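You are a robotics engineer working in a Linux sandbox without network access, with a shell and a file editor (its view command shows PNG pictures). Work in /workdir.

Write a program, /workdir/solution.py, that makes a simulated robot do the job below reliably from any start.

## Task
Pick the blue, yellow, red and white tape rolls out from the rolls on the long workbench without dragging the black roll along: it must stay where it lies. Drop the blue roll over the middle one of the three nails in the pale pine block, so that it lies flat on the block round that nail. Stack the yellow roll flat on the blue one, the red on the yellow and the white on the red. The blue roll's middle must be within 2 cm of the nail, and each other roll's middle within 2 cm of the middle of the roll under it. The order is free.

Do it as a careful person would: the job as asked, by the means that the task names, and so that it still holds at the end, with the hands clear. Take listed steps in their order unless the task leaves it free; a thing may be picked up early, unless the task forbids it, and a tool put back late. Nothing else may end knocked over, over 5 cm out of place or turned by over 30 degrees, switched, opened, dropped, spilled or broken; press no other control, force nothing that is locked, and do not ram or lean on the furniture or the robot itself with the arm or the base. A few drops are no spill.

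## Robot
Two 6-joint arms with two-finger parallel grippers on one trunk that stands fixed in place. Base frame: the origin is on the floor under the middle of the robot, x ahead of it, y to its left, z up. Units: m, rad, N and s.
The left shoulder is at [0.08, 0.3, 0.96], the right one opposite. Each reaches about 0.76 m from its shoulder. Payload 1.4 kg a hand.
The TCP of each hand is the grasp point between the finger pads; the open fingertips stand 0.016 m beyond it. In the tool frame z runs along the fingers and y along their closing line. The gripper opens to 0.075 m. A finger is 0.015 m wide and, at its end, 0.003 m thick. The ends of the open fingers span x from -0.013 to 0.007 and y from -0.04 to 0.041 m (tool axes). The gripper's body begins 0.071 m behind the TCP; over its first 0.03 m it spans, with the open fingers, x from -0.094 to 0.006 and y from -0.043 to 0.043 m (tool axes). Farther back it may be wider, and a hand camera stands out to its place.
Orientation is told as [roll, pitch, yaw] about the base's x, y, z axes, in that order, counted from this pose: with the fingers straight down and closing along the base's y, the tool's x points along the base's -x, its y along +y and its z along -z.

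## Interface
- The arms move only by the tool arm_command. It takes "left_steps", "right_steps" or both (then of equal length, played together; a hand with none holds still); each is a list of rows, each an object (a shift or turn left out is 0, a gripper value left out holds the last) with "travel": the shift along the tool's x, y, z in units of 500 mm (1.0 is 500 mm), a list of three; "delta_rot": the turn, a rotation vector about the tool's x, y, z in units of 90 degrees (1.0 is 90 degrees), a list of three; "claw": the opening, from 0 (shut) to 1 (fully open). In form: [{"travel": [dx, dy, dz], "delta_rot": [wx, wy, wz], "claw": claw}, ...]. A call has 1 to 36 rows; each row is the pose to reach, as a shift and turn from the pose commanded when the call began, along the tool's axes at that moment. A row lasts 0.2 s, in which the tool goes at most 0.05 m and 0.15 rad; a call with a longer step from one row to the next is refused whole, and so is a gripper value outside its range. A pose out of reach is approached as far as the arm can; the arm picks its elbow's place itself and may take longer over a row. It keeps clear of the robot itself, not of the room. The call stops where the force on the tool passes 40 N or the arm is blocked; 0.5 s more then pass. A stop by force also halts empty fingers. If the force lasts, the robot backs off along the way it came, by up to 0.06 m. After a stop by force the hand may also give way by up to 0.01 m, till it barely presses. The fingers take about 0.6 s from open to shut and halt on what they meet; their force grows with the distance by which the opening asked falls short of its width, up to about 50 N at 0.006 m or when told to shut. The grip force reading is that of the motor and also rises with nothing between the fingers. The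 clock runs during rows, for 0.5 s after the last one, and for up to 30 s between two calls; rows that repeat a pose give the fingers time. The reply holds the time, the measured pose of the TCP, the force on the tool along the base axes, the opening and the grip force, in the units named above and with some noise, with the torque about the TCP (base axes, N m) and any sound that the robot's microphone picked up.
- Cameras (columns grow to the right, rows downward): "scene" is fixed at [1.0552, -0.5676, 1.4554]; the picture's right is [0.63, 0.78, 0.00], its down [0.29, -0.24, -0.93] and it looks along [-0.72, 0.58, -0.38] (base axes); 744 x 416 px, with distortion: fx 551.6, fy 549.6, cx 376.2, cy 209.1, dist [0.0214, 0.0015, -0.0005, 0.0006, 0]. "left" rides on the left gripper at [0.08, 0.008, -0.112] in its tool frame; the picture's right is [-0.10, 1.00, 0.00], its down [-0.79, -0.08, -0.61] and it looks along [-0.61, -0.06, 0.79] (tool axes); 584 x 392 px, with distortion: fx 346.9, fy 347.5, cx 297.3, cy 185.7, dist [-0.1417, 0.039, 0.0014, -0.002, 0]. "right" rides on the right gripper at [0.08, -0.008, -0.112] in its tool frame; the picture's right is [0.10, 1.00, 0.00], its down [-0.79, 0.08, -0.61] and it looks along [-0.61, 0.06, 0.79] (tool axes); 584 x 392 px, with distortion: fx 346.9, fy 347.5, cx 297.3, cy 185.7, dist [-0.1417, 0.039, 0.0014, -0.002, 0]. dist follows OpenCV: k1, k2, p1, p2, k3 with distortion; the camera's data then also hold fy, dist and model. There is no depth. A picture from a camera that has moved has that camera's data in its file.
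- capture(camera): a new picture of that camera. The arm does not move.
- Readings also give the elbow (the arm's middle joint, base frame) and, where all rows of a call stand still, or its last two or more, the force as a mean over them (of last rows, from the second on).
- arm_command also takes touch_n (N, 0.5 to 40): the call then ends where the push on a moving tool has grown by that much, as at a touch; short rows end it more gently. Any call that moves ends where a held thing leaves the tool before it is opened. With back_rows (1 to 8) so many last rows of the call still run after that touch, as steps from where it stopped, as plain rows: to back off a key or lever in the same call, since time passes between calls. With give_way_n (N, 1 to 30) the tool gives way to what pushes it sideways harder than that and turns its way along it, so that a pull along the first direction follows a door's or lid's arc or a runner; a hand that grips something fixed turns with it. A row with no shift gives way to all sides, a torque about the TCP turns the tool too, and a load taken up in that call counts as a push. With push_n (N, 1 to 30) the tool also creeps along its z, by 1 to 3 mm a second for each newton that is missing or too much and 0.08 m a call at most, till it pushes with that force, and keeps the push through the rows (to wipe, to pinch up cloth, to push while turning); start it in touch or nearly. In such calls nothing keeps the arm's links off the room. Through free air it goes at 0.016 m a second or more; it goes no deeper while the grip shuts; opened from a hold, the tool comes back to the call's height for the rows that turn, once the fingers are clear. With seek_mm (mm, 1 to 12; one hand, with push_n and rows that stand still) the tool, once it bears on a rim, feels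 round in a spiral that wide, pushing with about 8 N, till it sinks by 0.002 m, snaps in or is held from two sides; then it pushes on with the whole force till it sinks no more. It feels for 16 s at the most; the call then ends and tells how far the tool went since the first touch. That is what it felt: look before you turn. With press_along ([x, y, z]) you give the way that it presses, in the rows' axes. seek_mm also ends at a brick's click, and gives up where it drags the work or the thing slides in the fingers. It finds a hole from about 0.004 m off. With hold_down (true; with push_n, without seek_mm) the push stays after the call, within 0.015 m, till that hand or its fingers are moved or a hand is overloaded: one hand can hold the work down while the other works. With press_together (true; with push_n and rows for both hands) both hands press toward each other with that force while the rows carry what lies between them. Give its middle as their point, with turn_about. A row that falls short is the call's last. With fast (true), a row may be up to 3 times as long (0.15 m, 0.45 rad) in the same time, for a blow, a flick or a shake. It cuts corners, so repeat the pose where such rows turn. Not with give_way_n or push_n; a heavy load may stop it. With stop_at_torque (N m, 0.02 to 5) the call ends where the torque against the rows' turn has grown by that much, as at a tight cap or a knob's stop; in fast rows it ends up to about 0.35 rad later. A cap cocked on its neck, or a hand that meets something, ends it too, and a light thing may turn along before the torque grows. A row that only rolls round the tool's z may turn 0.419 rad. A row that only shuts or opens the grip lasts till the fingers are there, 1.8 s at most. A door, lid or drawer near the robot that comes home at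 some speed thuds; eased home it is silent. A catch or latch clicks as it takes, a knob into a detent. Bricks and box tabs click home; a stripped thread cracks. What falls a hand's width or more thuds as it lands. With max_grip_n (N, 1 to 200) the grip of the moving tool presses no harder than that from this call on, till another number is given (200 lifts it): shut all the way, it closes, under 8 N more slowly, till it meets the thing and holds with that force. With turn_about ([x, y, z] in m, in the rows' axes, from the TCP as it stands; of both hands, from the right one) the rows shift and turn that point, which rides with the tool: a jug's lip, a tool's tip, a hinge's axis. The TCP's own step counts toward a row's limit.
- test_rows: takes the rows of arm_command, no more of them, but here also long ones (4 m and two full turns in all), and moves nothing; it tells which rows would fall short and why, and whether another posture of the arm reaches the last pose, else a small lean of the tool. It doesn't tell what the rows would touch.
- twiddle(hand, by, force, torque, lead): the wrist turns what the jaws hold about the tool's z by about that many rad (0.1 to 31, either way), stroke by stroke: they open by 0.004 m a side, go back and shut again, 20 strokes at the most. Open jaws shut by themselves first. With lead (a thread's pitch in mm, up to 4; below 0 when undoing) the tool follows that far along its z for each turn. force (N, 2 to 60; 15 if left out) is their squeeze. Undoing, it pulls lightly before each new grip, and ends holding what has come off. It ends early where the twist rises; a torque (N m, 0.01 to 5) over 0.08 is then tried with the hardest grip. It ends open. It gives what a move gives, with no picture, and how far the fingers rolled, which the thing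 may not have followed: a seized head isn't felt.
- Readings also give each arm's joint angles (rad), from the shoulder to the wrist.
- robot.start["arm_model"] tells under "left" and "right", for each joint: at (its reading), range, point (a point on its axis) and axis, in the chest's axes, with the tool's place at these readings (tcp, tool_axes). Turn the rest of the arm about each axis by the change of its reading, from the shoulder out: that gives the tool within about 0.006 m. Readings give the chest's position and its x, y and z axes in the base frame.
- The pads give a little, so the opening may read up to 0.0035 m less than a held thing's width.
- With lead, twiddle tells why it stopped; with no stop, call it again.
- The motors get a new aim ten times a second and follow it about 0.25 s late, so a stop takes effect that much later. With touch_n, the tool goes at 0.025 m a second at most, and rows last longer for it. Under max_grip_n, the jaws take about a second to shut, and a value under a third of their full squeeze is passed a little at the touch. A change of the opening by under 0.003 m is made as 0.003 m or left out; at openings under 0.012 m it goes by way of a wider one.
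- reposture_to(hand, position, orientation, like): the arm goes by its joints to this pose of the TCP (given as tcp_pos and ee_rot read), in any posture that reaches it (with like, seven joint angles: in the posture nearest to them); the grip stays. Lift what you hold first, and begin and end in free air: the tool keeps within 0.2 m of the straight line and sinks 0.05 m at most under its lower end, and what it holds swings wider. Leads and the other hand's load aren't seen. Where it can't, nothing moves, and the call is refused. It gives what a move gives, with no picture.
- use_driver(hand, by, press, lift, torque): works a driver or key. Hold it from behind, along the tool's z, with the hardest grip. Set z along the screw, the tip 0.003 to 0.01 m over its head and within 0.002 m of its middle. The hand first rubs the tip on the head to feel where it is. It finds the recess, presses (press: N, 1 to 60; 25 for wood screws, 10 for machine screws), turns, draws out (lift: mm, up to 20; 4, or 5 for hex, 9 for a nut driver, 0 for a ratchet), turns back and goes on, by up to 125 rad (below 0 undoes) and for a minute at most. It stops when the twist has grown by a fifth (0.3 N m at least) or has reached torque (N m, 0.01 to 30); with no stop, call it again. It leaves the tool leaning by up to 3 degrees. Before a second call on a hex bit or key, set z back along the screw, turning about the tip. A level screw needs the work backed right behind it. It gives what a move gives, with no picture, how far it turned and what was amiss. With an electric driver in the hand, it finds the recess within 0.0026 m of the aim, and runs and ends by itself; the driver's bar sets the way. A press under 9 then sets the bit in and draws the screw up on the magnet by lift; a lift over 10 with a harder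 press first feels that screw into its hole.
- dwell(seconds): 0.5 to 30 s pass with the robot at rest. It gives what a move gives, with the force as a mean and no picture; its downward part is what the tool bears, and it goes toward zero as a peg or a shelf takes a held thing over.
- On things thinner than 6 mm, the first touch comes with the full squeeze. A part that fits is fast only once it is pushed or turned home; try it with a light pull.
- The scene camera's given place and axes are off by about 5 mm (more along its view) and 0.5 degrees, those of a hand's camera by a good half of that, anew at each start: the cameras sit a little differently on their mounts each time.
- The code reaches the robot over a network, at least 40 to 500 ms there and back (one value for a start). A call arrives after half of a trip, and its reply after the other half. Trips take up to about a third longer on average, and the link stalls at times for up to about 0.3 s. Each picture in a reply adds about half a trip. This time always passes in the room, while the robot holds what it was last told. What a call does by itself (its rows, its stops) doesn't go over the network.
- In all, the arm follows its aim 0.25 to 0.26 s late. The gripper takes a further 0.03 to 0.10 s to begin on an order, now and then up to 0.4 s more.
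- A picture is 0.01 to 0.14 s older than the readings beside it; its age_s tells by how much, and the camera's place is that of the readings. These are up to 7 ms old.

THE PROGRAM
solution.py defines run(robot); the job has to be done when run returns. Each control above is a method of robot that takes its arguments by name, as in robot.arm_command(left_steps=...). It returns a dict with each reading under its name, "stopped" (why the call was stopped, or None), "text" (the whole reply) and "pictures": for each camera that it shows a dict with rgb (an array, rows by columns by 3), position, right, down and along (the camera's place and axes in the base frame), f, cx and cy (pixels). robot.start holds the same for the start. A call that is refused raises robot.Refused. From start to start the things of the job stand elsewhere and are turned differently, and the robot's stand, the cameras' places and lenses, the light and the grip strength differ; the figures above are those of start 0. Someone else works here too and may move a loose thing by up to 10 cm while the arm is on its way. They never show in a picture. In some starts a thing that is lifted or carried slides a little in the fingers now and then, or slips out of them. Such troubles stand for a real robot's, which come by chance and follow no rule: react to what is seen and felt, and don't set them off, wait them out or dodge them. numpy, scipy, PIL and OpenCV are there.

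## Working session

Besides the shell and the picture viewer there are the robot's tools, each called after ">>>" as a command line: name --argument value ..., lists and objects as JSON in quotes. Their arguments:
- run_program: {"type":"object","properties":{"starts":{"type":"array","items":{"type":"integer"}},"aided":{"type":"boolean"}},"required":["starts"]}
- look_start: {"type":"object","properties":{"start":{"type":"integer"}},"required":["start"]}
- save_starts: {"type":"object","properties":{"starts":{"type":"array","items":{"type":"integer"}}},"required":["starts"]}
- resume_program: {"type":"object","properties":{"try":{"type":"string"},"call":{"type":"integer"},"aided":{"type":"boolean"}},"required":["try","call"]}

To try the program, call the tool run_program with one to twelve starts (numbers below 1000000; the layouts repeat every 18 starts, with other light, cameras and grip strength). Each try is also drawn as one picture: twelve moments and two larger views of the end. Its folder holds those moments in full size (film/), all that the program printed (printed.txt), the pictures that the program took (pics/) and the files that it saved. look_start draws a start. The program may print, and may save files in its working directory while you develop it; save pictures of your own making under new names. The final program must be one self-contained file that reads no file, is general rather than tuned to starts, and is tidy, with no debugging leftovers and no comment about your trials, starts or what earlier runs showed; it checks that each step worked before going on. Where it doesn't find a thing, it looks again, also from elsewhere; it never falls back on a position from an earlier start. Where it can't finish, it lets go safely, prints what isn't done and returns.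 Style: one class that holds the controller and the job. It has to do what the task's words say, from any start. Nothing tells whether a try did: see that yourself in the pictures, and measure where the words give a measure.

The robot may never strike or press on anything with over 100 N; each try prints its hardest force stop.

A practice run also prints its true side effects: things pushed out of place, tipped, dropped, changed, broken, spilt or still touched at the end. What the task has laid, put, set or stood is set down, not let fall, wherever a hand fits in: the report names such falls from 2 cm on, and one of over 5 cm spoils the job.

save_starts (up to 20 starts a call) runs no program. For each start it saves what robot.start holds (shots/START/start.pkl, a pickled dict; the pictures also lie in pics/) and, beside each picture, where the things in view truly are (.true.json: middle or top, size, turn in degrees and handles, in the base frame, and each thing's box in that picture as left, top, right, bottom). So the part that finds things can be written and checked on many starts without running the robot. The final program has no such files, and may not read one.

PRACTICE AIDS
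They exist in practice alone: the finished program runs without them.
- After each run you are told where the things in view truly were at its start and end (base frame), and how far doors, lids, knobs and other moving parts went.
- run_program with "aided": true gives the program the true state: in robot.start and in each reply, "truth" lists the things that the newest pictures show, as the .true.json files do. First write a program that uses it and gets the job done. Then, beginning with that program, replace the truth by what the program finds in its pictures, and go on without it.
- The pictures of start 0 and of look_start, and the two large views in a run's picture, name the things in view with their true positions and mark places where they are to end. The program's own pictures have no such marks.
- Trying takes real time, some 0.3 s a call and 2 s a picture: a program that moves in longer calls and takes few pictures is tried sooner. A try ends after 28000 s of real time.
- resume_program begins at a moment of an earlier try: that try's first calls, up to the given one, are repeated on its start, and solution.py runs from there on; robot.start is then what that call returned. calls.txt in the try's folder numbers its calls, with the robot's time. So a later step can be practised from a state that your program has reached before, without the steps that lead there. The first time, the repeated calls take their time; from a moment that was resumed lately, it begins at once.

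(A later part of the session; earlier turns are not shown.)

```bash
cd /workdir && cat src/b_zplan.py src/c_sight.py
```

```text
# ---------------------------------------------------------------------------------- reach and clearance

def lean_axes(heading, lean):
    """Tool axes for fingers that point along the heading and lean this far from straight down."""
    return turn(np.multiply.outer(heading, UP)) @ turn(np.multiply.outer(lean, [0, -1, 0])) @ TOOL_DOWN


def reach_slack(base, places, axes):
    """How much farther (m) the arm that stands at base could stretch at these poses of its tool."""
    wrist = places - axes @ WRIST - base
    pitch = np.arctan2((axes[..., 2] * unit(wrist * [1, 1, 0])).sum(-1), axes[..., 2, 2]) % (2 * np.pi)
    out = np.linalg.norm(wrist[..., :2], axis=-1) - SHOULDER_OUT - WRIST_LINK * np.sin(pitch)
    rise = wrist[..., 2] - WRIST_LINK * np.cos(pitch)
    length = np.hypot(out, rise)
    bend = np.arccos(np.clip((FOREARM ** 2 + length ** 2 - UPPER_ARM ** 2) / (2 * FOREARM * length), -1, 1))
    wrist_bend = pitch - np.arctan2(out, rise) - bend - FOREARM_CRANK
    return np.minimum(UPPER_ARM + FOREARM - length, 0.2 * (WRIST_RANGE - np.abs(wrist_bend)))


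def hand_shape():
    """The open hand as balls: tool x, y, z, radius, and the room wanted round each when gripping."""
    finger = []
    for z in (0.016, 0.008, 0, -0.008, -0.017, -0.027, -0.038, -0.05, -0.062):
        thick = np.interp(z, [-0.06, -0.028, -0.006, 0.016], [0.026, 0.016, 0.007, 0.003])
        back = np.interp(z, [-0.058, -0.012, 0.006, 0.016], [-0.055, -0.027, -0.015, -0.005])
        finger += [[x, FULL_OPEN / 2 + thick, z, 0] for x in np.linspace(0.006, back, 2 + int((0.006 - back) / 0.018))]
        finger += [[0.006, FULL_OPEN / 2, z, 0]] * (z > -0.02)
    body = np.r_[grid([-0.004], span(0.05, 0.0167), [-0.076, -0.095, -0.115, -0.14], [0.01]),
                 grid([-0.04, -0.08], span(0.03, 0.03), [-0.085], [0.015])]
    camera = np.r_[grid([0.02, 0.04, 0.06], [0], [-0.112], [0.012]), grid([0.08], [-0.008, 0.008], [-0.112], [CAMERA_RADIUS])]
    balls = np.r_[finger, np.array(finger) * [1, -1, 1, 1], body, camera]
    return np.c_[balls, np.interp(balls[:, 2], [-0.11, 0.008], [0.013, 0.004])]


HAND_SHAPE = hand_shape()


def roll_shape(name, offset, axis):
    """A roll that is held at this offset and axis, as balls like those of the hand."""
    across = unit(np.cross(axis, [0, 1, 0]))
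    angles = np.arange(12) * np.pi / 6
    ring = np.outer(np.cos(angles), across) + np.outer(np.sin(angles), np.cross(axis, across))
    middles = offset + np.r_[ring * (RADIUS[name] - 0.007), ring[::4] * 0.01]
    return np.c_[middles, np.full((len(middles), 2), [ROLL_H / 2, 0.004])]


def outside(*gaps):
    """Distance to a solid from the distances beyond each pair of its faces; below 0 inside it."""
    return np.sqrt(sum(np.maximum(gap, 0) ** 2 for gap in gaps)) + np.minimum(np.maximum.reduce(gaps), 0)


def distance_to(points, name, thing):
    if name == "bench":
        return outside(thing[0] + thing[1] * points[..., 1] - points[..., 0], points[..., 2] - BENCH_Z)
    if name == "block":
        x, y, z = np.moveaxis((points - thing[:3]) @ turn(UP * thing[3]), -1, 0)
        x, y = np.abs(x), np.abs(y)
        nails = outside(np.hypot(np.minimum(x, np.abs(x - NAIL_PITCH)), y) - 0.004, z - BLOCK[2] / 2 - NAIL_H)
        return np.minimum(outside(x - BLOCK[0] / 2, y - BLOCK[1] / 2, z - BLOCK[2] / 2), nails)
    x, y, z = np.moveaxis((points - thing[:3]) @ turn([thing[3], thing[4], 0]), -1, 0)
    return outside(np.hypot(x, y) - RADIUS[name] - 0.002, np.abs(z) - ROLL_H / 2) - (0 if name in ORDER else 0.003)


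def clearances(shape, places, axes, obstacles):
    """The free room round each ball of the shape at each pose of the tool."""
    points = places[..., None, :] + shape[:, :3] @ np.swapaxes(axes, -1, -2)
    return np.minimum.reduce([distance_to(points, *item) for item in obstacles.items()]) - shape[:, 3]


def grip_poses(roll, headings, leans):
    """Tool poses that take the roll across its middle, with the fingertips just above its foot."""
    tilt = turn([roll[3], roll[4], 0])
    height = TIP_GAP - ROLL_H / 2 + 0.016 * np.cos(leans) + 0.006 * np.sin(leans)
    offsets = np.stack([-GRIP_AHEAD * np.cos(headings), -GRIP_AHEAD * np.sin(headings), height], -1)
    return roll[:3] + offsets @ tilt.T, tilt @ lean_axes(headings, leans)


def cheapest_way(places, costs):
    """Indices of the cheapest chain of neighbours through a lattice, from [0, 0, 0] to [-1, 0, 0]."""
    index = np.arange(costs.size).reshape(costs.shape)
    padded = np.pad(index, 1, constant_values=-1)
    pairs = np.vstack([np.c_[index.ravel(), np.roll(padded, step, (0, 1, 2))[1:-1, 1:-1, 1:-1].ravel()]
                       for step in grid(*[[-1, 0, 1]] * 3) if step.any()])
    a, b = pairs[pairs[:, 1] >= 0].T
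    places, costs = places.reshape(-1, 3), costs.ravel()
    weights = (np.linalg.norm(places[a] - places[b], axis=1) + 0.002) * (costs[a] + costs[b])
    before = dijkstra(coo_matrix((weights, (a, b)), (costs.size,) * 2), indices=0, return_predecessors=True)[1]
    way = [index[-1, 0, 0]]
    while way[-1]:
        way.append(before[way[-1]])
    return way[::-1]

# ---------------------------------------------------------------------------------- the robot and its job

class TapeStacker:
    def __init__(self, robot):
        self.robot = robot
        self.reading = robot.start
        self.base, self.aim, self.given_mount, self.mount, self.mount_views = {}, {}, {}, {}, {}
        self.state, self.cov = np.zeros(STATE_SIZE), np.eye(STATE_SIZE)
        for hand in HANDS:
            joints = robot.start["arm_model"][hand]["point"]
            self.base[hand] = np.r_[joints[0][:2], joints[1][2]] + robot.start["chest position"]
            place, axes = self.aim[hand] = self.read_pose(hand)
            view = make_view(robot.start["pictures"][hand])
            self.given_mount[hand] = self.mount[hand] = (axes.T @ (view.eye - place), axes.T @ view.axes)
            self.mount_views[hand] = []
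            self.loosen(hand, [0.04] * 3 + [0.007] * 3)
        self.loosen("scene", [0.009] * 3 + [0.008] * 3)
        self.known, self.doubted = set(), set()
        self.last_eye, self.wood = {}, {}
        self.edge, self.edge_lines = np.array([0.42, 0.0]), []
        self.held = self.active = self.view = None
        self.attempts = []

    def read_pose(self, hand):
        axes = Rotation.from_euler("xyz", self.reading[hand + "_ee_rot"]).as_matrix() @ TOOL_DOWN
        return np.array(self.reading[hand + "_tcp_pos"], float), axes

    # ------------------------------------------------------------------------------ the filter

    def thing(self, name):
        return self.state[SLOT[name]].copy()

    def things(self, *without):
        """The bench and all that is known to be on it."""
        return {"bench": self.edge} | {name: self.thing(name) for name in THINGS if name in self.known - set(without)}

    def loosen(self, name, sigmas):
        """Forgets what the filter has learnt about one camera or thing."""
        self.cov[SLOT[name], :] = self.cov[:, SLOT[name]] = 0
        self.cov[SLOT[name], SLOT[name]] = np.diag(np.square(sigmas))

    def drift(self, name, sigmas):
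        self.cov[SLOT[name], SLOT[name]] += np.diag(np.square(sigmas))

    def put(self, name, pose, tilt=0.004):
        """Enters a thing afresh at about this pose."""
        if name == "block":
            self.state[SLOT[name]] = [pose[0], pose[1], BENCH_Z + BLOCK[2] / 2, pose[3]]
            self.loosen(name, [0.03, 0.03, 0.0005, 0.1])
        else:
            self.state[SLOT[name]] = np.r_[pose, 0, 0][:5]
            self.loosen(name, [0.03] * 3 + [tilt] * 2)
        self.known.add(name)

    def aim_view(self, view, camera):
        error = self.thing(camera)
        view.axes, view.eye = view.read_axes @ turn(error[:3]), view.read_eye + error[3:]

    def middle_jacobian(self, view, camera, name):
        """How the place where a thing's middle seems to be depends on the state."""
        thing = self.thing(name)
        return state_jacobian(view, camera, name, thing, np.tile(thing[:3], (3, 1)), np.eye(3))

    def fit(self, view, camera, name, middle):
        """One filter update from the contour of a thing seen about here; returns how well it fits."""
        prior, information = self.state.copy(), np.linalg.inv(self.cov)
        ray = middle - view.eye
        distance = np.linalg.norm(ray)
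        noise = (0.0015 + 0.004 * distance) ** 2 * np.eye(3) + 0.04 ** 2 * np.outer(ray, ray)
        jacobian = self.middle_jacobian(view, camera, name)
        self.state += self.cov @ jacobian.T @ np.linalg.solve(jacobian @ self.cov @ jacobian.T + noise, middle - prior[SLOT[name]][:3])
        zoom = np.clip(0.15 / distance, 1, 2.5)
        for reach in (9, 7, 5, 4, 3, 2.5, 2, 2):
            self.aim_view(view, camera)
            things = self.things()
            points, normals, found, weights = match_contour(view, name, things, reach, zoom)
            weights = weights / (1 + (found / max(0.35 * reach, 0.8)) ** 2)
            jacobian = state_jacobian(view, camera, name, things[name], points, pixel_gradient(view, points, normals) / zoom)
            matrix = information + jacobian.T * weights @ jacobian / 4
            self.state += np.linalg.solve(matrix, information @ (prior - self.state) + jacobian.T @ (weights * found) / 4)
        self.cov = np.linalg.inv(matrix)
        self.aim_view(view, camera)
        return weights.sum() / max(len(weights), 20)

    # ------------------------------------------------------------------------------ seeing

    def take_view(self, camera):
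        view = make_view(self.robot.capture(camera=camera)["pictures"][camera])
        if camera in HANDS:
            opening = self.reading[camera + "_opening"]
            if opening > FULL_OPEN - 0.001 and len(self.mount_views[camera]) < 3:
                mount, quality = fit_mount(self.mount_views[camera] + [view], self.given_mount[camera])
                if quality > 0.55:
                    self.mount[camera] = mount
                    self.mount_views[camera].append(view)
            view.hand = hand_mask(view, self.mount[camera], opening, 2 if self.mount_views[camera] else 12)
            way = min(np.linalg.norm(view.eye - self.last_eye.get(camera, view.eye)) / 0.12, 1.0)
            self.drift(camera, [0.004 + 0.009 * way] * 2 + [0.002 + 0.004 * way] + [0.0006 + 0.002 * way] * 3)
            self.last_eye[camera] = view.eye
        self.aim_view(view, camera)
        tint, count = bench_tint(view)
        if camera not in self.wood or (count > 400 and view.eye[2] > BENCH_Z + 0.08):
            self.wood[camera] = tint
        view.colours = colour_maps(view, self.wood[camera])
        return view

    def visible_share(self, view, name):
        """The share of a known thing's outline that this view should show."""
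        if name not in self.known:
            return 0.0
        things = self.things()
        points = (block_edges(things[name], view.eye) if name == "block" else roll_contour(name, things[name], view.eye))[0]
        return (in_sight(view, project(view, points)) & ~hidden(points, view.eye, name, things)).sum() / max(len(points), 1)

    def align(self, view, camera, names):
        """Corrects the camera by the one image shift that suits the outlines of all these things best."""
        offsets, shifts = span(24, 0.5), grid(span(16, 1), span(16, 1))
        points, normals, weights, strength = (np.concatenate(column) for column in zip(
            *[contour_profiles(view, name, self.things(), offsets, 1) for name in names]))
        if len(points) < 20:
            return
        middle = np.tile(points.mean(0), (2, 1))
        jacobian = np.zeros((2, STATE_SIZE))
        jacobian[:, SLOT[camera]] = camera_jacobian(view, middle, pixel_gradient(view, middle, np.eye(2)))
        spread = jacobian @ self.cov @ jacobian.T + 4 * np.eye(2)
        strength = cv2.blur(cv2.dilate(np.minimum(strength, 1).astype(np.float32), np.ones((1, 3), np.uint8)), (5, 1))
        index = np.round(2 * normals @ shifts.T).astype(int) + len(offsets) // 2
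        scores = weights @ np.take_along_axis(strength, index, 1) - 1.5 * (shifts @ np.linalg.inv(spread) * shifts).sum(1)
        self.state += self.cov @ jacobian.T @ np.linalg.solve(spread, shifts[scores.argmax()])
        self.aim_view(view, camera)

    def spot(self, view, camera, name, scope):
        """Searches the view for a thing; returns its best pose and the score of that.

        The scope is "expected", "nearby", "anywhere" on the bench, there and "tilted", or "slid" in the fingers.
        """
        things = self.things()
        if scope == "slid":
            place, axes = self.tool_in(view, camera)
            middles = place + (self.held.offset * [1, 0, 1] + grid(span(0.024, 0.003), [0], span(0.024, 0.003))) @ axes.T
            return search_tilted_roll(view, name, middles, turn(np.outer(span(0.7, 0.1), axes[:, 1])) @ axes @ self.held.axis, things)
        if scope == "tilted":
            pose = self.spot(view, camera, name, "anywhere")[0]
            if pose is None:
                return None, 0
            ray = unit(pose[:3] - view.eye)
            middles = pose[:3] + grid(span(0.012, 0.006), span(0.012, 0.006), span(0.048, 0.008)) @ np.r_[view.axes.T[:2], [ray]]
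            tilts = grid(span(1.5, 0.25), span(1.5, 0.25), [0])
            return search_tilted_roll(view, name, middles, turn(tilts[np.linalg.norm(tilts, axis=1) < 1.65]) @ UP, things)
        rough = self.cov[SLOT[camera], SLOT[camera]][0, 0] > 0.02 ** 2
        if scope == "anywhere":
            guess, spread = np.array([0.64, 0.03, 0, 0]), np.array([0.22, 0.52, 0.024 * rough])
        else:
            jacobian = self.middle_jacobian(view, camera, name)
            guess, spread = things[name][:4], np.clip(3 * np.sqrt(np.diag(jacobian @ self.cov @ jacobian.T)), 0.006, 0.05)
            spread = np.maximum(spread, [0.04, 0.04, 0.006] if scope == "nearby" else 0)
        if name == "block":
            guess[2] = BENCH_Z + BLOCK[2] / 2
            return search_block(view, guess, np.r_[spread, np.pi / 2 if scope == "anywhere" else 0.05 + 0.1 * rough])
        if scope != "anywhere":
            middles = guess[:3] + grid(*[span(s, 0.003 + s / 12) for s in spread])
            return search_roll(view, name, middles, roll_axis(things[name]), things)
        heights = BENCH_Z + np.arange(0.004 - spread[2], 0.145, 0.006)
        middles = grid(guess[0] + span(spread[0], 0.006), guess[1] + span(spread[1], 0.006), heights)
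        return search_roll(view, name, middles, UP, things)

    def observe(self, view, camera, name, seek):
        """Finds one thing in the view and updates the filter; tells whether it was found."""
        share, is_roll, held = self.visible_share(view, name), name != "block", self.holds(name)
        faint, fair, good = (0.4, 0.62, 0.7) if is_roll else (0.25, 0.4, 0.55)
        scopes = {"unmoved": share > 0.25, "expected": share > 0.25, "nearby": is_roll and not held and share > 0.4,
                  "anywhere": seek, "tilted": is_roll and seek and name in self.known, "slid": held and share > 0.5}
        before = best = self.state, self.cov, self.known
        best_quality = 0
        for scope in filter(scopes.get, scopes):
            afresh = scope not in ("unmoved", "expected")
            self.state, self.cov, self.known = (part.copy() for part in before)
            self.aim_view(view, camera)
            pose, score = (self.thing(name), 1) if scope == "unmoved" else self.spot(view, camera, name, scope)
            self.sighted.setdefault(name, []).append([scope[0], round(score, 2), round(share, 2), pose, None])
            if score < ((0.3 if is_roll else 1) if afresh else 0.1 + 0.3 * share):
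                continue
            if afresh:
                self.put(name, pose, 0.1 if held or np.linalg.norm(pose[3:]) > 0.1 else 0.004)
            quality = self.fit(view, camera, name, pose[:3])
            self.sighted[name][-1][-1] = quality
            if afresh:
                sound = quality > max(fair, best_quality + 0.15) and self.visible_share(view, name) > (0.35 if is_roll else 0.6)
            else:
                sound = quality > max(faint, best_quality + 0.04)
            if sound and (is_roll or block_score(view, self.thing(name)) > (1 if afresh else 0.5 * share)):
                best, best_quality = (self.state, self.cov, self.known), quality
            if best_quality > (good if scope == "unmoved" or seek else fair - 0.04):
                break
        self.state, self.cov, self.known = best
        self.aim_view(view, camera)
        return best_quality > 0

    def holds(self, name):
        return self.held is not None and self.held.name == name

    def tool_in(self, view, hand):
        axes = view.axes @ self.mount[hand][1].T
        return view.eye - axes @ self.mount[hand][0], axes

    def follow_held(self, view):
        """Enters the held roll where the hand has it."""
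        place, axes = self.tool_in(view, self.held.hand)
        self.state[SLOT[self.held.name]] = np.r_[place + axes @ self.held.offset, tilt_of(axes @ self.held.axis)]
        self.loosen(self.held.name, [0.002] * 3 + [0.015] * 2)

    def observe_held(self, view):
        """Updates where the roll sits between the fingers; tells whether it was seen there."""
        held = self.held
        self.follow_held(view)
        error, cov = self.thing(held.hand), self.cov.copy()
        self.loosen(held.hand, [1e-5] * 6)
        unmasked = SimpleNamespace(**{**vars(view), "hand": np.zeros_like(view.hand)})
        unmasked.colours = colour_maps(unmasked, self.wood[held.hand])
        found = self.observe(unmasked, held.hand, held.name, False)
        if found:
            place, axes = self.tool_in(view, held.hand)
            roll = self.thing(held.name)
            held.offset, held.axis = (roll[:3] - place) @ axes, roll_axis(roll) @ axes
        self.state[SLOT[held.hand]], self.cov = error, cov
        return found

    def look(self, camera, seek=()):
        """Takes a picture and updates all that it shows; things in seek are searched for anywhere."""
        view = self.view = self.take_view(camera)
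        for name in self.known:
            self.drift(name, [0.0003, 0.0003, 0, 0.002] if name == "block" else [0.0003] * 3 + [0, 0])
        self.sighted = {}
        in_hand = {self.held.name} if self.held and self.held.hand == camera else set()
        seen = in_hand if in_hand and self.observe_held(view) else set()
        shares = {name: self.visible_share(view, name) for name in THINGS if name not in in_hand}
        if max(shares.values()) > 0.25:
            self.align(view, camera, [name for name in shares if shares[name] > 0.25])
        order = sorted(shares, key=lambda name: -shares[name] * (0.5 if name == "block" else 1))
        seen = seen | {name for name in order if self.observe(view, camera, name, name in seek)}
        if in_hand:
            self.follow_held(view)
        self.doubted = (self.doubted | {name for name in THINGS if self.visible_share(view, name) > 0.6}) - seen
        self.seen = seen
        self.looked(camera)
        return seen

    def scene_hints(self, names):
        """Rough places of things from the fixed camera, which is too far off to rely on for the rolls."""
        self.view = view = self.take_view("scene")
        self.sighted = {}
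        if "block" in names and self.observe(view, "scene", "block", True):
            self.drift("block", [0.003, 0.003, 0, 0.01])
        self.seen = set()
        self.looked("scene")
        found = [self.spot(view, "scene", name, "anywhere") for name in RADIUS if name in names]
        return [pose[:3] for pose, score in sorted(found, key=lambda f: -f[1]) if score > 0.33]

    def check_block(self):
        """Makes sure with the fixed camera that the block lies where it did, and keeps that camera true to it."""
        view, block = self.take_view("scene"), self.thing("block")
        here, here_score = polish_block(view, block)
        there, score = search_block(view, block, [0.11, 0.11, 0, np.pi / 2])
        self.sighted = {"block": [["h", here_score, 0, here, 0], ["t", score, 0, there, 0]]}
        self.note("scene %.2f %.2f" % (here_score, score), np.round((here - block) * 1000), np.round((there - block) * 1000))
        if score > max(here_score + 0.25, 0.8) and np.linalg.norm(np.r_[there[:2] - block[:2], 0.1 * np.sin(there[3] - block[3])]) > 0.012:
            stack = [name for name in ORDER if self.in_place(name)]
            self.put("block", there)
            for name in stack:
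                self.put(name, self.thing(name)[:3] + self.thing("block")[:3] - block[:3])
            self.doubted.update(stack, ["block"])
            raise Setback("the block has been moved")
        if here_score > 0.7:
            self.state[SLOT["scene"]][3:] += 0.7 * (block - here)[:3]

    def measure_edge(self):
        line, score = search_bench_edge(self.view)
        self.note("edge", line, round(score, 2))
        if score > 0.6:
            self.edge_lines.append(line)
            self.edge = np.median(self.edge_lines, 0)

    def note(self, *words):
        pass

    def looked(self, camera):
        pass
```

```bash
cd /workdir && cat src/d_motion.py src/e_job.py
```

```text
    # ------------------------------------------------------------------------------ moving

    def true_pose(self, hand):
        """Where the tool truly is: its reading, corrected by what its camera has seen."""
        (given_eye, given_axes), (eye, eye_axes), error = self.given_mount[hand], self.mount[hand], self.thing(hand)
        place, axes = self.read_pose(hand)
        true_axes = axes @ given_axes @ turn(error[:3]) @ eye_axes.T
        return place + axes @ given_eye + error[3:] - true_axes @ eye, true_axes

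    def as_read(self, hand, places, axes):
        """The readings at which the tool truly has these poses."""
        (given_eye, given_axes), (eye, eye_axes), error = self.given_mount[hand], self.mount[hand], self.thing(hand)
        read_axes = axes @ eye_axes @ turn(error[:3]).T @ given_axes.T
        return places + axes @ eye - error[3:] - read_axes @ given_eye, read_axes

    def slack(self, hand, places, axes):
        return reach_slack(self.base[hand], *self.as_read(hand, places, axes))

    def azimuth(self, hand, place):
        return np.arctan2(place[1] - self.base[hand][1], place[0] - self.base[hand][0])

    def move(self, hand, poses, step=0.035, fine=False, **options):
        """Leads the tool through these true poses.  A fine move allows for how far it trails its aim."""
        aims, shift, twist = [self.aim[hand]], np.zeros(3), np.eye(3)
        if fine:
            shift, twist = self.trail(hand), aims[0][1] @ self.read_pose(hand)[1].T
        for pose in poses:
            (start, start_axes), (place, axes) = aims[-1], self.as_read(hand, *pose)
            way, spin = place + shift - start, turn_vector(twist @ axes @ start_axes.T)
            count = 1 + int(max(np.linalg.norm(way) / step, np.linalg.norm(spin) / 0.12))
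            aims += [(start + way * k / count, turn(spin * k / count) @ start_axes) for k in range(1, count + 1)]
        for first in range(1, len(aims), 36):
            origin, frame = self.aim[hand]
            part = aims[first:first + 36]
            rows = [{"travel": ((place - origin) @ frame / 0.5).tolist(),
                     "delta_rot": (turn_vector(frame.T @ axes) / (np.pi / 2)).tolist()} for place, axes in part]
            self.command(hand, rows, part[-1], **options)

    def command(self, hand, rows, aim, **options):
        self.reading = self.robot.arm_command(**{hand + "_steps": rows}, **options)
        stop = self.reading["stopped"] or ("out of reach" if "out of reach" in self.reading["text"] else None)
        self.aim[hand] = self.read_pose(hand) if stop else aim
        if stop or np.linalg.norm(self.trail(hand)) > 0.035:
            raise Setback(f"the {hand} arm was stopped: {stop or 'held back'}")

    def trail(self, hand):
        """The way from the tool's reading to its aim."""
        return self.aim[hand][0] - self.read_pose(hand)[0]

    def set_claw(self, hand, *claws, **options):
        self.command(hand, [{"claw": claw} for claw in claws], self.aim[hand], **options)

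    def nudge(self, hand, shift):
        place, axes = self.aim[hand]
        self.command(hand, [{"travel": (shift @ axes / 0.5).tolist()}], (place + shift, axes))

    def miss(self, hand, place):
        return place - self.true_pose(hand)[0]

    def settle(self, hand, place, axes, within):
        """Makes up for the joints' friction till the tool is at the place; tells whether it had to move.

        The tolerances count ahead, sideways and up.
        """
        frame, trail = turn(UP * np.arctan2(axes[1, 2], axes[0, 2])), self.trail(hand)
        for count in range(5):
            miss = self.miss(hand, place) @ frame
            if (np.abs(miss) < within).all():
                break
            shift = np.clip(miss * [0.7, 1, 0.8], -0.01, 0.01) * (np.abs(miss) > np.multiply(within, [1, 0.4, 0.6]))
            self.nudge(hand, frame @ shift)
            if (np.abs((self.trail(hand) - trail) @ frame) > FRICTION_PLAY).any():
                self.nudge(hand, trail - self.trail(hand))
                raise Setback(f"something is in the way of the {hand} hand")
        return count > 0

    def touch_down(self, hand, place):
        """Lowers the tool to a place, and leaves it bearing on nothing; returns the height that it stays above."""
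        trail = self.trail(hand)
        for _ in range(5):
            miss = self.miss(hand, place)
            self.note("gap", np.round(miss * 1000, 1))
            if miss[2] > -0.002:
                break
            aside = 0.7 * miss[:2] * (np.linalg.norm(miss[:2]) > 0.003 and miss[2] < -0.004)
            self.nudge(hand, np.r_[np.clip(aside, -0.004, 0.004), max(miss[2], -0.005)])
        gap, pressed = -self.miss(hand, place)[2], (trail - self.trail(hand))[2]
        if pressed > 0.008:
            self.nudge(hand, UP * (pressed - 0.004))
        return gap

    def travel(self, hand, place, axes):
        """Goes to a true pose along a way that rises and draws back as far as needed to keep clear."""
        start, start_axes = self.true_pose(hand)
        spin = turn_vector(axes @ start_axes.T)
        shares = np.linspace(0, 1, 2 + int(max(np.linalg.norm(place - start) / 0.02, np.linalg.norm(spin) / 0.1)))
        line = (start + np.outer(shares, place - start))[:, None, None]
        detours = np.arange(10)[:, None] * 0.016
        places = line + detours[:, None] * UP + detours * unit((self.base[hand] - line) * [1, 1, 0])
        frames = np.broadcast_to((turn(np.outer(shares, spin)) @ start_axes)[:, None, None], places.shape + (3,))
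        held = self.held if self.held and self.held.hand == hand else None
        shape = np.r_[HAND_SHAPE, roll_shape(held.name, held.offset, held.axis)] if held else HAND_SHAPE
        room = clearances(shape, places, frames, self.things(held and held.name)).min(-1)
        slack = np.minimum(self.slack(hand, places, frames), np.linalg.norm((places - self.base[hand])[..., :2], axis=-1) - 0.24)
        lack = np.maximum(0.022 - room, 0) + np.maximum(0.012 - slack, 0)
        if held:
            lack += np.maximum(self.edge[0] + self.edge[1] * places[..., 1] + 0.05 - places[..., 0], 0) / 3
        way = cheapest_way(places, 1 + (lack / 0.005) ** 2 + 500 * ((room < 0.001) | (slack < 0)))
        places, frames = places.reshape(-1, 3)[way], frames.reshape(-1, 3, 3)[way]
        self.note("travel", hand, len(way), "room %.3f slack %.3f" % (room.ravel()[way][1:-1].min(initial=1), slack.ravel()[way].min()))
        self.move(hand, list(zip(places[1:], frames[1:])))

    def park_pose(self, hand):
        return self.base[hand] + [0.32, 0, 0.15], lean_axes(0, 0.5)

    def unfold(self):
        """Raises both hands from before the bench to above it."""
        for hand in HANDS:
            self.move(hand, [(self.base[hand] + [0.26, 0, 0.03], lean_axes(0, 0.17)),
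                             (self.base[hand] + [0.28, 0, 0.13], lean_axes(0, 0.38)), self.park_pose(hand)], 0.045)
        return True

    def take_hand(self, hand):
        """Parks the other hand if it is out."""
        if self.active not in (None, hand):
            self.travel(self.active, *self.park_pose(self.active))
        self.active = hand

    def view_pose(self, hand, target, distance, swerve=0.0):
        """The nearest and most upright clear pose from which the hand's camera has the target in view."""
        leans, distances = grid(LEANS, distance + np.arange(12) * 0.025).T
        axes = lean_axes(self.azimuth(hand, target) + swerve + 0 * leans, leans)
        places = target - np.einsum("nij,nj->ni", axes, np.outer(distances, SIGHT_LINE) + self.mount[hand][0])
        room = clearances(HAND_SHAPE, places, axes, self.things()).min(-1)
        lack = np.maximum(0.04 - room, 0) + np.maximum(0.012 - self.slack(hand, places, axes), 0)
        best = np.argmin(100 * lack + distances + 0.25 * leans)
        return places[best], axes[best]

    def look_at(self, hand, target, distance, seek=(), swerve=0.0):
        self.take_hand(hand)
        self.travel(hand, *self.view_pose(hand, target, distance, swerve))
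        return self.look(hand, seek)

    def viewpoints(self, missing):
        """Ever more places to look from for the missing things: hand, target and distance."""
        for distance in (0.3, 0.38):
            for name in [name for name in THINGS if name in missing & self.known]:
                target = np.r_[self.thing(name)[:2], min(self.thing(name)[2], BENCH_Z + 0.08)]
                for hand in sorted(HANDS, key=lambda h: np.linalg.norm(target - self.base[h]) - 0.1 * (h == self.active)):
                    if name in missing:
                        yield hand, target, distance
            self.take_hand(None)
            targets = self.scene_hints(missing) + [self.thing(name)[:3] for name in missing & self.known & {"block"}]
            for target in targets + [np.array([self.edge[0] + 0.1, y, BENCH_Z]) for y in (0.1, -0.1, 0.3, -0.3)]:
                for hand in HANDS:
                    if np.linalg.norm(target - self.base[hand]) < 0.8:
                        yield hand, target, distance

    def find(self, names):
        """Looks till all these things have been seen afresh."""
        missing = set(names)
        for hand, target, distance in self.viewpoints(missing):
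            missing -= self.look_at(hand, target, distance, missing)
            if not missing:
                return
        raise Impasse("these can't be found: " + ", ".join(sorted(missing)))

    def survey(self):
        """Finds the bench's edge and all things, and learns each hand's pose error on the way."""
        hints = self.scene_hints(("block",) + ORDER[:3])
        places = hints[:1] + [self.thing("block")[:3]] * ("block" in self.known)
        middle = np.mean(places, 0) if places else np.array([0.58, 0, 0])
        seen = set()
        for hand in HANDS:
            seen |= self.look_at(hand, np.array([min(middle[0], 0.6) - 0.03, middle[1], BENCH_Z + 0.02]), 0.38, set(THINGS) - seen)
            self.measure_edge()
            if seen - {"block"}:
                heap = np.mean([self.thing(name)[:3] for name in seen - {"block"}], 0)
                seen |= self.look_at(hand, heap, 0.28, set(THINGS) - seen)
                self.measure_edge()
        self.doubted = set(THINGS) - seen
        return True

    # ------------------------------------------------------------------------------ planning

    def ease(self, hand, places, axes, obstacles, rise):
        """How well (1: with room to spare, 0: just) the hand can grip or let go at these poses."""
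        room = [(clearances(HAND_SHAPE, places - back * axes[..., 2], axes, obstacles) / HAND_SHAPE[:, 4]).min(-1)
                for back in (0, 0.025, 0.055, STAND_OFF)]
        slack = [self.slack(hand, places + UP * up, axes) / 0.022 for up in (0, rise)]
        sight = 0.6 + 0.4 * ramp((places + axes @ self.mount[hand][0])[..., 2] - BENCH_Z, -0.005, 0.01)
        return np.minimum.reduce(room + slack + [sight])

    def grips(self, roll, obstacles, rise=LIFT):
        """For each hand and lean, the ease of the best grip of a roll that lies so, and its heading."""
        leans, swerves = np.meshgrid(LEANS, SWERVES, indexing="ij")
        eases, headings = [], []
        for hand in HANDS:
            heading = self.azimuth(hand, roll) + swerves
            ease = self.ease(hand, *grip_poses(roll, heading, leans), obstacles, rise) - 0.1 * np.abs(swerves)
            eases.append(ease.max(1))
            headings.append(heading[0, ease.argmax(1)])
        return np.array(eases), np.array(headings)

    def seat(self, name):
        """Where a roll of the stack belongs, and how far above that it has to pass to get there."""
        level = ORDER.index(name)
        nail = nail_feet(self.thing("block"))[1]
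        under = self.thing(ORDER[level - 1]) if level and self.in_place(ORDER[level - 1]) else None
        middle = nail + UP * (level + 0.5) * ROLL_H if under is None else under[:3] + UP * ROLL_H
        return np.r_[middle, 0, 0], max(NAIL_H - level * ROLL_H, 0) + 0.012

    def in_place(self, name):
        """Whether this roll, and each one under it, lies flat where it belongs."""
        level, roll = ORDER.index(name), self.thing(name)
        if name not in self.known or self.holds(name) or (level and not self.in_place(ORDER[level - 1])):
            return False
        off = roll - self.seat(name)[0]
        return np.linalg.norm(off[:2]) < 0.013 and abs(off[2]) < 0.006 and np.linalg.norm(off[3:]) < 0.12

    def free_spots(self, name):
        """Places on the bench, near its edge and near this roll, with nothing else close by."""
        xs, ys = grid([0.06, 0.09], self.thing(name)[1] + span(0.24, 0.03)).T
        spots = np.c_[self.edge[0] + self.edge[1] * ys + xs, ys, np.full(len(ys), BENCH_Z + ROLL_H / 2), 0 * ys, 0 * ys]
        room = np.minimum.reduce([distance_to(spots[:, :3], *item) for item in self.things(name).items() if item[0] != "bench"])
        if room.max() < RADIUS[name] + 0.02:
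            raise Impasse(f"there is no free spot for the {name} roll")
        return spots[room >= RADIUS[name] + 0.02]

    def plan(self, name, aside=False):
        """The best next transfer of a roll: onto the stack if that is easy, else to a spot from where it is."""
        obstacles = self.things(name)
        picks, headings = self.grips(self.thing(name), obstacles)
        picks -= 0.1 * np.abs(LEANS - 0.75)
        for earlier in self.attempts:
            if earlier.name == name:
                picks[HANDS.index(earlier.hand)] -= 0.1 * ramp(np.abs(LEANS - earlier.lean), 0.15, 0)
        seat, rise = self.seat(name)
        puts = self.grips(seat, obstacles, rise)[0]

        def transfer(ends, spot, worth):
            both = np.minimum(picks, ends) + 0.05 * (picks + ends)
            i, j = np.unravel_index(both.argmax(), both.shape)
            ease = min(picks[i, j], ends[i, j])
            return SimpleNamespace(name=name, hand=HANDS[i], lean=LEANS[j], heading=headings[i, j], spot=spot,
                                   ease=ease, worth=min(ease, worth))

        options = [] if aside else [transfer(puts, None, 1)]
        if aside or options[0].ease < min(0.7, picks.max() - 0.15):
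            for spot in self.free_spots(name):
                there = self.grips(spot, obstacles)[0]
                options.append(transfer(there, spot, np.minimum(there, puts).max()))
                options[-1].worth -= 0.1 + 0.3 * np.linalg.norm(spot[:3] - self.thing(name)[:3])
        return max(options, key=lambda option: option.worth)

    def covering(self, name):
        """The rolls that lie on this one, the highest first."""
        roll = self.thing(name)
        above = [other for other in RADIUS if other in self.known and self.thing(other)[2] > roll[2] + ROLL_H / 2
                 and np.linalg.norm(self.thing(other)[:2] - roll[:2]) < RADIUS[name] + RADIUS[other] - 0.003]
        return sorted(above, key=lambda other: -self.thing(other)[2])

    def next_plan(self, name):
        """The transfer that brings this roll nearer to its seat; that may be one of a roll in its way."""
        if self.covering(name):
            return self.plan(self.covering(name)[0], aside=True)
        plan = self.plan(name)
        if plan.ease < 0.45:
            best = self.grips(self.thing(name), self.things(name))[0].max()
            for other in ORDER[ORDER.index(name) + 1:]:
                if self.grips(self.thing(name), self.things(name, other))[0].max() > best + 0.2:
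                    plan = max(plan, self.plan(other, aside=True), key=lambda option: option.ease)
        if plan.ease < 0.05:
            raise Impasse(f"no hand has the room and the reach to move the {name} roll")
        return plan

    # ------------------------------------------------------------------------------ handling

    def pick(self, plan):
        name, hand = plan.name, plan.hand
        planned = self.things()
        self.attempts.append(plan)
        self.take_hand(hand)

        def grip_pose(back):
            place, axes = grip_poses(self.thing(name), plan.heading, plan.lean)
            return place - back * axes[:, 2], axes

        def check():
            self.drift(name, [0.002] * 3 + [0, 0])
            if name not in self.look(hand) and self.visible_share(self.view, name) > 0.35:
                self.doubted.add(name)
                raise Setback(f"the {name} roll isn't where it was")
            for other in THINGS:
                if np.linalg.norm(self.thing(other)[:3] - planned[other][:3]) > 0.012:
                    raise Setback(f"the {other} one has moved")

        self.travel(hand, *grip_pose(STAND_OFF))
        self.check_block()
        check()
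        self.move(hand, [grip_pose(0.058)], 0.012, fine=True)
        check()
        self.move(hand, [grip_pose(0.03)], 0.008, fine=True)
        self.settle(hand, *grip_pose(0.03), [0.006, 0.0012, 0.004])
        check()
        self.move(hand, [grip_pose(-0.001)], 0.006, fine=True)
        self.settle(hand, *grip_pose(0), GRIP_TOLERANCE)
        for _ in range(3):
            check()
            self.note("miss", np.round(self.miss(hand, grip_pose(0)[0]) * 1000, 1))
            if not self.settle(hand, *grip_pose(0), 1.3 * GRIP_TOLERANCE):
                break
        self.set_claw(hand, 0, 0, max_grip_n=6)
        self.set_claw(hand, 0, max_grip_n=200)
        if not 0.8 < self.reading[hand + "_opening"] / (2 * RADIUS[name]) < 1.12:
            raise Setback(f"the fingers missed the {name} roll")
        place, axes = self.true_pose(hand)
        roll = self.thing(name)
        self.held = SimpleNamespace(name=name, hand=hand, spot=plan.spot, setbacks=0,
                                    offset=(roll[:3] - place) @ axes * [1, 0, 1], axis=roll_axis(roll) @ axes)
        self.move(hand, [(place + UP * (LIFT + 0.003), axes)], 0.006, fine=True)
        self.look_in_hand()

    def look_in_hand(self):
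        seen = self.look(self.held.hand)
        if self.held.name not in seen and self.visible_share(self.view, self.held.name) > 0.35:
            raise Setback(f"the {self.held.name} roll doesn't sit in the fingers as it did")
        return seen

    def goal(self, spot):
        """Where the held roll is to lie, on a spot or else on the stack, and how high it has to pass."""
        return self.seat(self.held.name) if spot is None else (spot, LIFT)

    def put_poses(self, spot, headings, above):
        """Tool poses that have the held roll flat and this far above its goal."""
        axis = self.held.axis
        ahead = unit(np.array([0, 0, 1]) - axis * axis[2])
        axes = turn(np.multiply.outer(headings, UP)) @ np.array([ahead, np.cross(axis, ahead), axis])
        return self.goal(spot)[0][:3] + UP * above - axes @ self.held.offset, axes

    def put_ease(self, spot):
        """The ease of the best way to lay the held roll at its goal, and the heading for it."""
        hand, (place, rise) = self.held.hand, self.goal(spot)
        headings = self.azimuth(hand, place) + SWERVES
        eases = self.ease(hand, *self.put_poses(spot, headings, 0), self.things(self.held.name), rise) - 0.1 * np.abs(SWERVES)
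        return eases.max(), headings[eases.argmax()]

    def spare_spot(self):
        """A near free spot where the held roll can be set down."""
        place = self.true_pose(self.held.hand)[0]
        return max(self.free_spots(self.held.name), key=lambda spot: min(self.put_ease(spot)[0], 0.7) - np.linalg.norm(spot[:3] - place))

    def put_down(self):
        held, hand = self.held, self.held.hand
        if self.put_ease(held.spot)[0] < 0.05:
            held.spot = self.spare_spot()
        ease, heading = self.put_ease(held.spot)
        rise = self.goal(held.spot)[1]
        support = (("block",) + ORDER)[ORDER.index(held.name)] if held.spot is None else "block"
        self.note("put ease %.2f" % ease, held.spot)

        def pose(above):
            return self.put_poses(held.spot, heading, above)

        def check():
            if support not in self.look_in_hand() and support != "block" and self.visible_share(self.view, support) > 0.3:
                self.doubted.add(support)
                raise Setback(f"the {support} roll isn't where it was")

        self.travel(hand, *pose(rise + 0.004))
        self.check_block()
        for _ in range(3):
            check()
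            if not self.settle(hand, *pose(rise), [0.004, 0.004, 0.009]):
                break
        self.move(hand, [pose(0.007)], 0.006, fine=True)
        check()
        self.settle(hand, *pose(0.007), [0.003, 0.003, 0.009])
        if self.touch_down(hand, pose(0)[0]) > 0.008 and held.setbacks < 3:
            raise Setback(f"the {held.name} roll doesn't come down on its place")
        self.attempts = []
        self.let_go(hand)

    def let_go(self, hand):
        """Opens the fingers and draws them back the way they point."""
        place, axes = self.true_pose(hand)
        if self.held:
            self.put(self.held.name, place + axes @ self.held.offset)
            self.doubted.add(self.held.name)
        self.held = None
        self.set_claw(hand, 1, 1)
        self.move(hand, [(place + UP * 0.003, axes), (place - 0.06 * axes[:, 2] + UP * 0.006, axes)], 0.01, fine=True)
        self.look(hand)

    def recover(self):
        """Brings the working hand into the clear after a setback."""
        hand, held = self.active, self.held
        if hand is None:
            return
        if held is None or self.reading[hand + "_opening"] < RADIUS[held.name]:
            self.let_go(hand)
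            return
        place, axes = self.true_pose(hand)
        self.move(hand, [(place + UP * 0.01 - 0.01 * axes[:, 2], axes)], 0.01, fine=True)
        held.setbacks += 1
        if held.setbacks > 1 or self.doubted & set(ORDER[:ORDER.index(held.name)]):
            held.spot = self.spare_spot()

    # ------------------------------------------------------------------------------ the job

    def step(self):
        """Does the next thing that is needed; tells whether the job was found done."""
        if self.held:
            self.put_down()
        elif self.doubted:
            self.find(self.doubted)
        elif not self.in_place(ORDER[-1]):
            plan = self.next_plan(next(name for name in ORDER if not self.in_place(name)))
            self.note("plan", plan.name, plan.hand, np.round(np.degrees([plan.lean, plan.heading])), plan.spot, round(plan.ease, 2), round(plan.worth, 2))
            self.pick(plan)
        else:
            self.find(THINGS)
            self.take_hand(None)
            return self.in_place(ORDER[-1])
        return False

    def wind_up(self):
        """Sets down what is held and parks the hand; tells whether that is done."""
        if self.held:
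            self.held.spot = self.spare_spot()
            self.put_down()
        self.take_hand(None)
        return True

    def persist(self, step, tries):
        """Repeats a step till it reports success, and recovers from each setback on the way."""
        trouble = False
        for _ in range(tries):
            try:
                if trouble:
                    trouble = False
                    self.recover()
                if step():
                    return
            except (Setback, self.robot.Refused) as setback:
                print("Setback:", setback)
                self.note("SETBACK", setback)
                trouble = True
        raise Impasse("there were too many setbacks")

    def work(self):
        try:
            self.persist(self.unfold, 3)
            self.persist(self.survey, 3)
            self.persist(self.step, 45)
            print("Done: the four rolls are stacked round the middle nail.")
        except Impasse as impasse:
            undone = [name for name in ORDER if "block" not in self.known or not self.in_place(name)]
            print(f"Not done, as {impasse}.  Rolls not in their place: {', '.join(undone) or 'none known'}.")
            with suppress(Impasse):
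                self.persist(self.wind_up, 4)


def run(robot):
    TapeStacker(robot).work()
```

```bash
cd /workdir && cat build.sh dev_tail.py seg.sh t_scene.py rig.py show.py; ls; ls runs
```

```text
#!/bin/sh
cd /workdir; cat src/*.py > solution.py; [ "$1" = dev ] && cat dev_tail.py >> solution.py; python3 -m py_compile solution.py


# ======================= development only
import copy, pickle, time, traceback
COL = {.072: 'blue', .068: 'yellow', .066: 'red', .061: 'white', .071: 'black'}
class Tap:
    def __init__(s, r):
        s.r = r; s.start = r.start; s.Refused = r.Refused; s.log = [dict(f='start', r=dict(r.start))]; s.T = {}; s.tr(r.start)
    def tr(s, r):
        for t in r.get('truth', []):
            if t['name'] == 'tape roll': s.T[COL.get(t['size'][1], '?')] = np.r_[t['centre'], t['yaw'], t['tilt']]
            if t['name'] == 'pine block': s.T['block'] = np.r_[t['centre'], t['yaw'], t['tilt']]
    def __getattr__(s, f):
        def call(**k):
            r = getattr(s.r, f)(**k); s.log.append(dict(f=f, k=k, r=dict(r))); s.tr(r); return r
        return call
class Dev(TapeStacker):
    def note(s, *w): print('[%d]' % (len(s.robot.log) - 1), *w, file=s.out)
    def command(s, hand, rows, aim, **o):
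        try: super().command(hand, rows, aim, **o)
        finally:
            r = s.reading; p, R = s.read_pose(hand)
            s.note('  cmd', hand[0], len(rows), 't%.0f' % r['time'], 'lag', np.round((p - aim[0]) * 1e3, 1), 'F', np.round(r[hand + '_wrist_force']), 'op', r[hand + '_opening'], r[hand + '_gripper_force'], 'tcp', np.round(s.true_pose(hand)[0], 4), r['stopped'] or '')
    def look(s, camera, seek=()):
        snap = copy.deepcopy({k: v for k, v in s.__dict__.items() if k not in ('robot', 'view', 'out', 'mount_views', 'reading', 'sighted', 'seen')})
        seek = set(seek); r = super().look(camera, seek); snap['mount'] = dict(s.mount)
        s.robot.log[-1]['snap'] = (snap, camera, seek, dict(s.robot.T)); return r
    def check_block(s):
        snap = copy.deepcopy({k: v for k, v in s.__dict__.items() if k not in ('robot', 'view', 'out', 'mount_views', 'reading', 'sighted', 'seen')})
        try: super().check_block()
        finally: s.robot.log[-1]['snap'] = (snap, 'scene', {'block'}, dict(s.robot.T))
    def looked(s, c):
        T = s.robot.T
        s.robot.log[-1]['dbg'] = dict(things=s.things(), seen=s.seen, eye=s.view.eye, axes=s.view.axes, hand=np.packbits(s.view.hand))
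        s.note('look', c[0], ' '.join(n[:3] + ('' if n in s.seen else '!') + ':' + ','.join(f"{x[0]}{x[1]*100:.0f}/{x[2]*100:.0f}/{(x[4] or 0)*100:.0f}" for x in X) for n, X in s.sighted.items()))
        if T: s.note('   err', ' '.join(n[:3] + str(np.round((s.thing(n)[:3] - T[n][:3]) * 1e3).astype(int)) for n in THINGS if n in s.known and n in T), 'cam', np.round(np.degrees(s.thing(c)[:3]), 1), np.round(s.thing(c)[3:] * 1e3))
        if s.held: s.note('   held', np.round(s.held.offset * 1e3, 1), 'tilt', np.round(np.degrees(s.thing(s.held.name)[3:]), 1), 'true', T.get(s.held.name))
def run(robot):
    np.set_printoptions(suppress=True, linewidth=200)
    j = Dev(Tap(robot)); j.out = open('notes.txt', 'w'); t0 = time.process_time()
    try: j.work()
    except Exception: traceback.print_exc(); traceback.print_exc(file=j.out)
    finally:
        j.out.close(); pickle.dump(j.robot.log, open('log.pkl', 'wb')); print('calls', len(j.robot.log), 'cpu %.0f' % (time.process_time() - t0))
#!/bin/sh
awk -v a=$2 -v b=$3 '{n=substr($1,2)+0} n>=a&&n<=b' /workdir/runs/$1/notes.txt | sed 's/  */ /g' | cut -c1-${4:-170}
import os; os.environ['OMP_NUM_THREADS']=os.environ['OPENBLAS_NUM_THREADS']='1'
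from rig import *
from multiprocessing import Pool
cv2.setNumThreads(1)
def go(d):
    L=pickle.load(open(d+'/log.pkl','rb'));out=[];sc=np.zeros(6);rng=np.random.default_rng(int(d.split('start')[1]))
    for i,e in enumerate(L):
        if 'snap' not in e or e['snap'][1]!='scene': continue
        for r in (0,rng.choice([.02,.04,.07,.1])):
            J,cam,seek,T=restore(L,i)
            if sc is not None: J.state[12:18]+=sc
            s0=J.thing('scene');b=J.thing('block');t=rng.uniform(0,7);st=[n for n in S['ORDER'] if J.in_place(n)]
            for n in ['block']+st: J.state[S['SLOT'][n]][:2]+=r*np.array([np.cos(t),np.sin(t)])
            t0=time.time()
            try: J.check_block();m=False
            except RuntimeError: m=True
            if not r: sc=sc+J.thing('scene')-s0
            out.append((d[5:],i,r,m,len(st),np.linalg.norm((J.thing('block')-b)[:2])*1e3,time.time()-t0,' '.join(f"{x[0]}{x[1]*100:.0f}/{(x[4] or 0)*100:.0f}" for x in J.sighted['block'])))
    return out
R=sum(Pool(2).map(go,sorted(glob.glob('runs/'+sys.argv[1]+'*')),1),[])
for r in (0,.02,.04,.07,.1):
    for k in range(4):
        X=[x for x in R if x[2]==r and x[4]==k];print(r,'stack',k,len(X),'alarm',sum(x[3] for x in X),'err>8',sum(x[5]>8 for x in X),end=' | ')
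    print()
print('dt',np.mean([x[6] for x in R if not x[2]]))
for x in R[::2][::9]: print(x)
for x in [x for x in R if x[5]>8][:24]: print('BAD',x)
from lib import *
from mont import sheet
import copy,sys,os
S=load()
def getlog(run):
    d=sorted(glob.glob(f'/workdir/runs/{run}*'))[-1];return pickle.load(open(d+'/log.pkl','rb'))
class Fake:
    def __init__(s,r): s.r=r
    def capture(s,camera): return s.r
def restore(L,i):
    snap,cam,seek,T=L[i]['snap'];J=S['TapeStacker'](type('R',(),dict(start=L[0]['r']))());J.__dict__.update(copy.deepcopy(snap))
    J.mount_views={h:[0,0,0] for h in S['HANDS']};J.robot=Fake(L[i]['r'])
    J.reading=next(L[k]['r'] for k in range(i,-1,-1) if L[k]['f']!='capture')
    return J,cam,seek,T
def detail(J,cam,name,z=2.5):
    v=J.view;im=np.ascontiguousarray(J.robot.r['pictures'][cam]['rgb'][...,::-1]);th=J.things()
    zoom=np.clip(0.15/np.linalg.norm(th[name][:3]-v.eye),1,2.5)
    P,N,f,w=S['match_contour'](v,name,th,2,zoom);w=w/(1+(f/.8)**2);U=S['project'](v,P)
    u=S['project'](v,th[name][:3]);h=np.array([120,80]) if z==2.5 else (np.array([300,200])/z).astype(int);o=np.clip(u,h,v.size-h).astype(int)-h
    im=cv2.resize(im[o[1]:o[1]+2*h[1],o[0]:o[0]+2*h[0]],(600,400),interpolation=cv2.INTER_CUBIC)
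    for a,ww in zip(U,w): cv2.circle(im,tuple(np.round(((a-o+.5)*z-.5)*16).astype(int).tolist()),28,(0,int(255*min(1,2*ww)),int(255*min(1,2-2*ww))),-1,cv2.LINE_AA,4)
    cv2.putText(im,'%s %.2f n%d'%(name,w.mean() if len(w) else 0,len(w)),(5,392),0,.7,(255,255,0),2);return im
from lib import *
from mont import sheet
import sys,os
S=load('[ab]')
def getlog(run):
    d=sorted(glob.glob(f'/workdir/runs/{run}*'))[-1];return pickle.load(open(d+'/log.pkl','rb'))
def draw(e,i,marks=True):
    c,p=list(e['r']['pictures'].items())[0];v=S['make_view'](p);im=np.ascontiguousarray(p['rgb'][...,::-1])
    if 'dbg' in e and marks:
        d=e['dbg'];v.eye,v.axes=d['eye'],d['axes'];v.hand=np.unpackbits(d['hand'])[:v.hand.size].reshape(v.hand.shape)
        v.colours={n:v.pale for n in S['RADIUS']}
        for n in set(d['things'])-{'bench'}:
            try: P=S['match_contour'](v,n,d['things'],2,1)[0]
            except Exception: continue
            for u in S['project'](v,P): cv2.circle(im,tuple(np.round(u*16).astype(int).tolist()),16,(0,255,0) if n in d['seen'] else (255,0,255),-1,cv2.LINE_AA,4)
    cv2.putText(im,f'{i}{c[0]}',(5,385),0,0.8,(0,255,255),2);return im[:392,-584:]
if __name__=='__main__':
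    L=getlog(sys.argv[1]);idx=[i for i,e in enumerate(L) if e['f']=='capture']
    if len(sys.argv)>2:
        a=sys.argv[2];idx=[i for i in idx if int(a.split('-')[0])<=i<=int(a.split('-')[1])] if '-' in a else [int(x) for x in a.split(',')]
    n=3 if len(idx)<=9 else 4
    sheet([draw(L[i],i) for i in idx[:16]],min(n,len(idx)),'pics/m.png',float(sys.argv[3]) if len(sys.argv)>3 else (.8 if n==3 else .65))
__pycache__
audit.py
build.sh
cal1.out
cal1.py
cal2.py
col.pkl
col.py
crop.py
ctl.py
dev_tail.py
ex1.py
ex2.py
ex3.py
ex4.py
facc.pkl
fing.py
fing2.py
fing3.py
fr.py
geo.py
kin.py
lib.py
look_moved.pkl
look_true.pkl
mont.py
old
pics
reach.py
resnap.py
rig.py
runs
seg.sh
shots
show.py
solution.py
src
start0
t_col.py
t_col2.py
t_drift.py
t_edge.py
t_look.py
t_one.py
t_plan.py
t_scene.py
t_v2.py
t_vis.py
t_x.py
tab.py
002_start1
003_start0
004_start0
004_start4
005_start18
005_start19
005_start20
005_start23
005_start26
005_start31
005_start34
005_start35
006_start3
007_start0
007_start3
008_start0
008_start19
009_start0
010_start0
010_start16
010_start3
011_start1
011_start2
011_start4
011_start5
011_start6
011_start7
012_start10
012_start11
012_start12
012_start13
012_start14
012_start15
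012_start17
012_start2
012_start5
012_start8
012_start9
```

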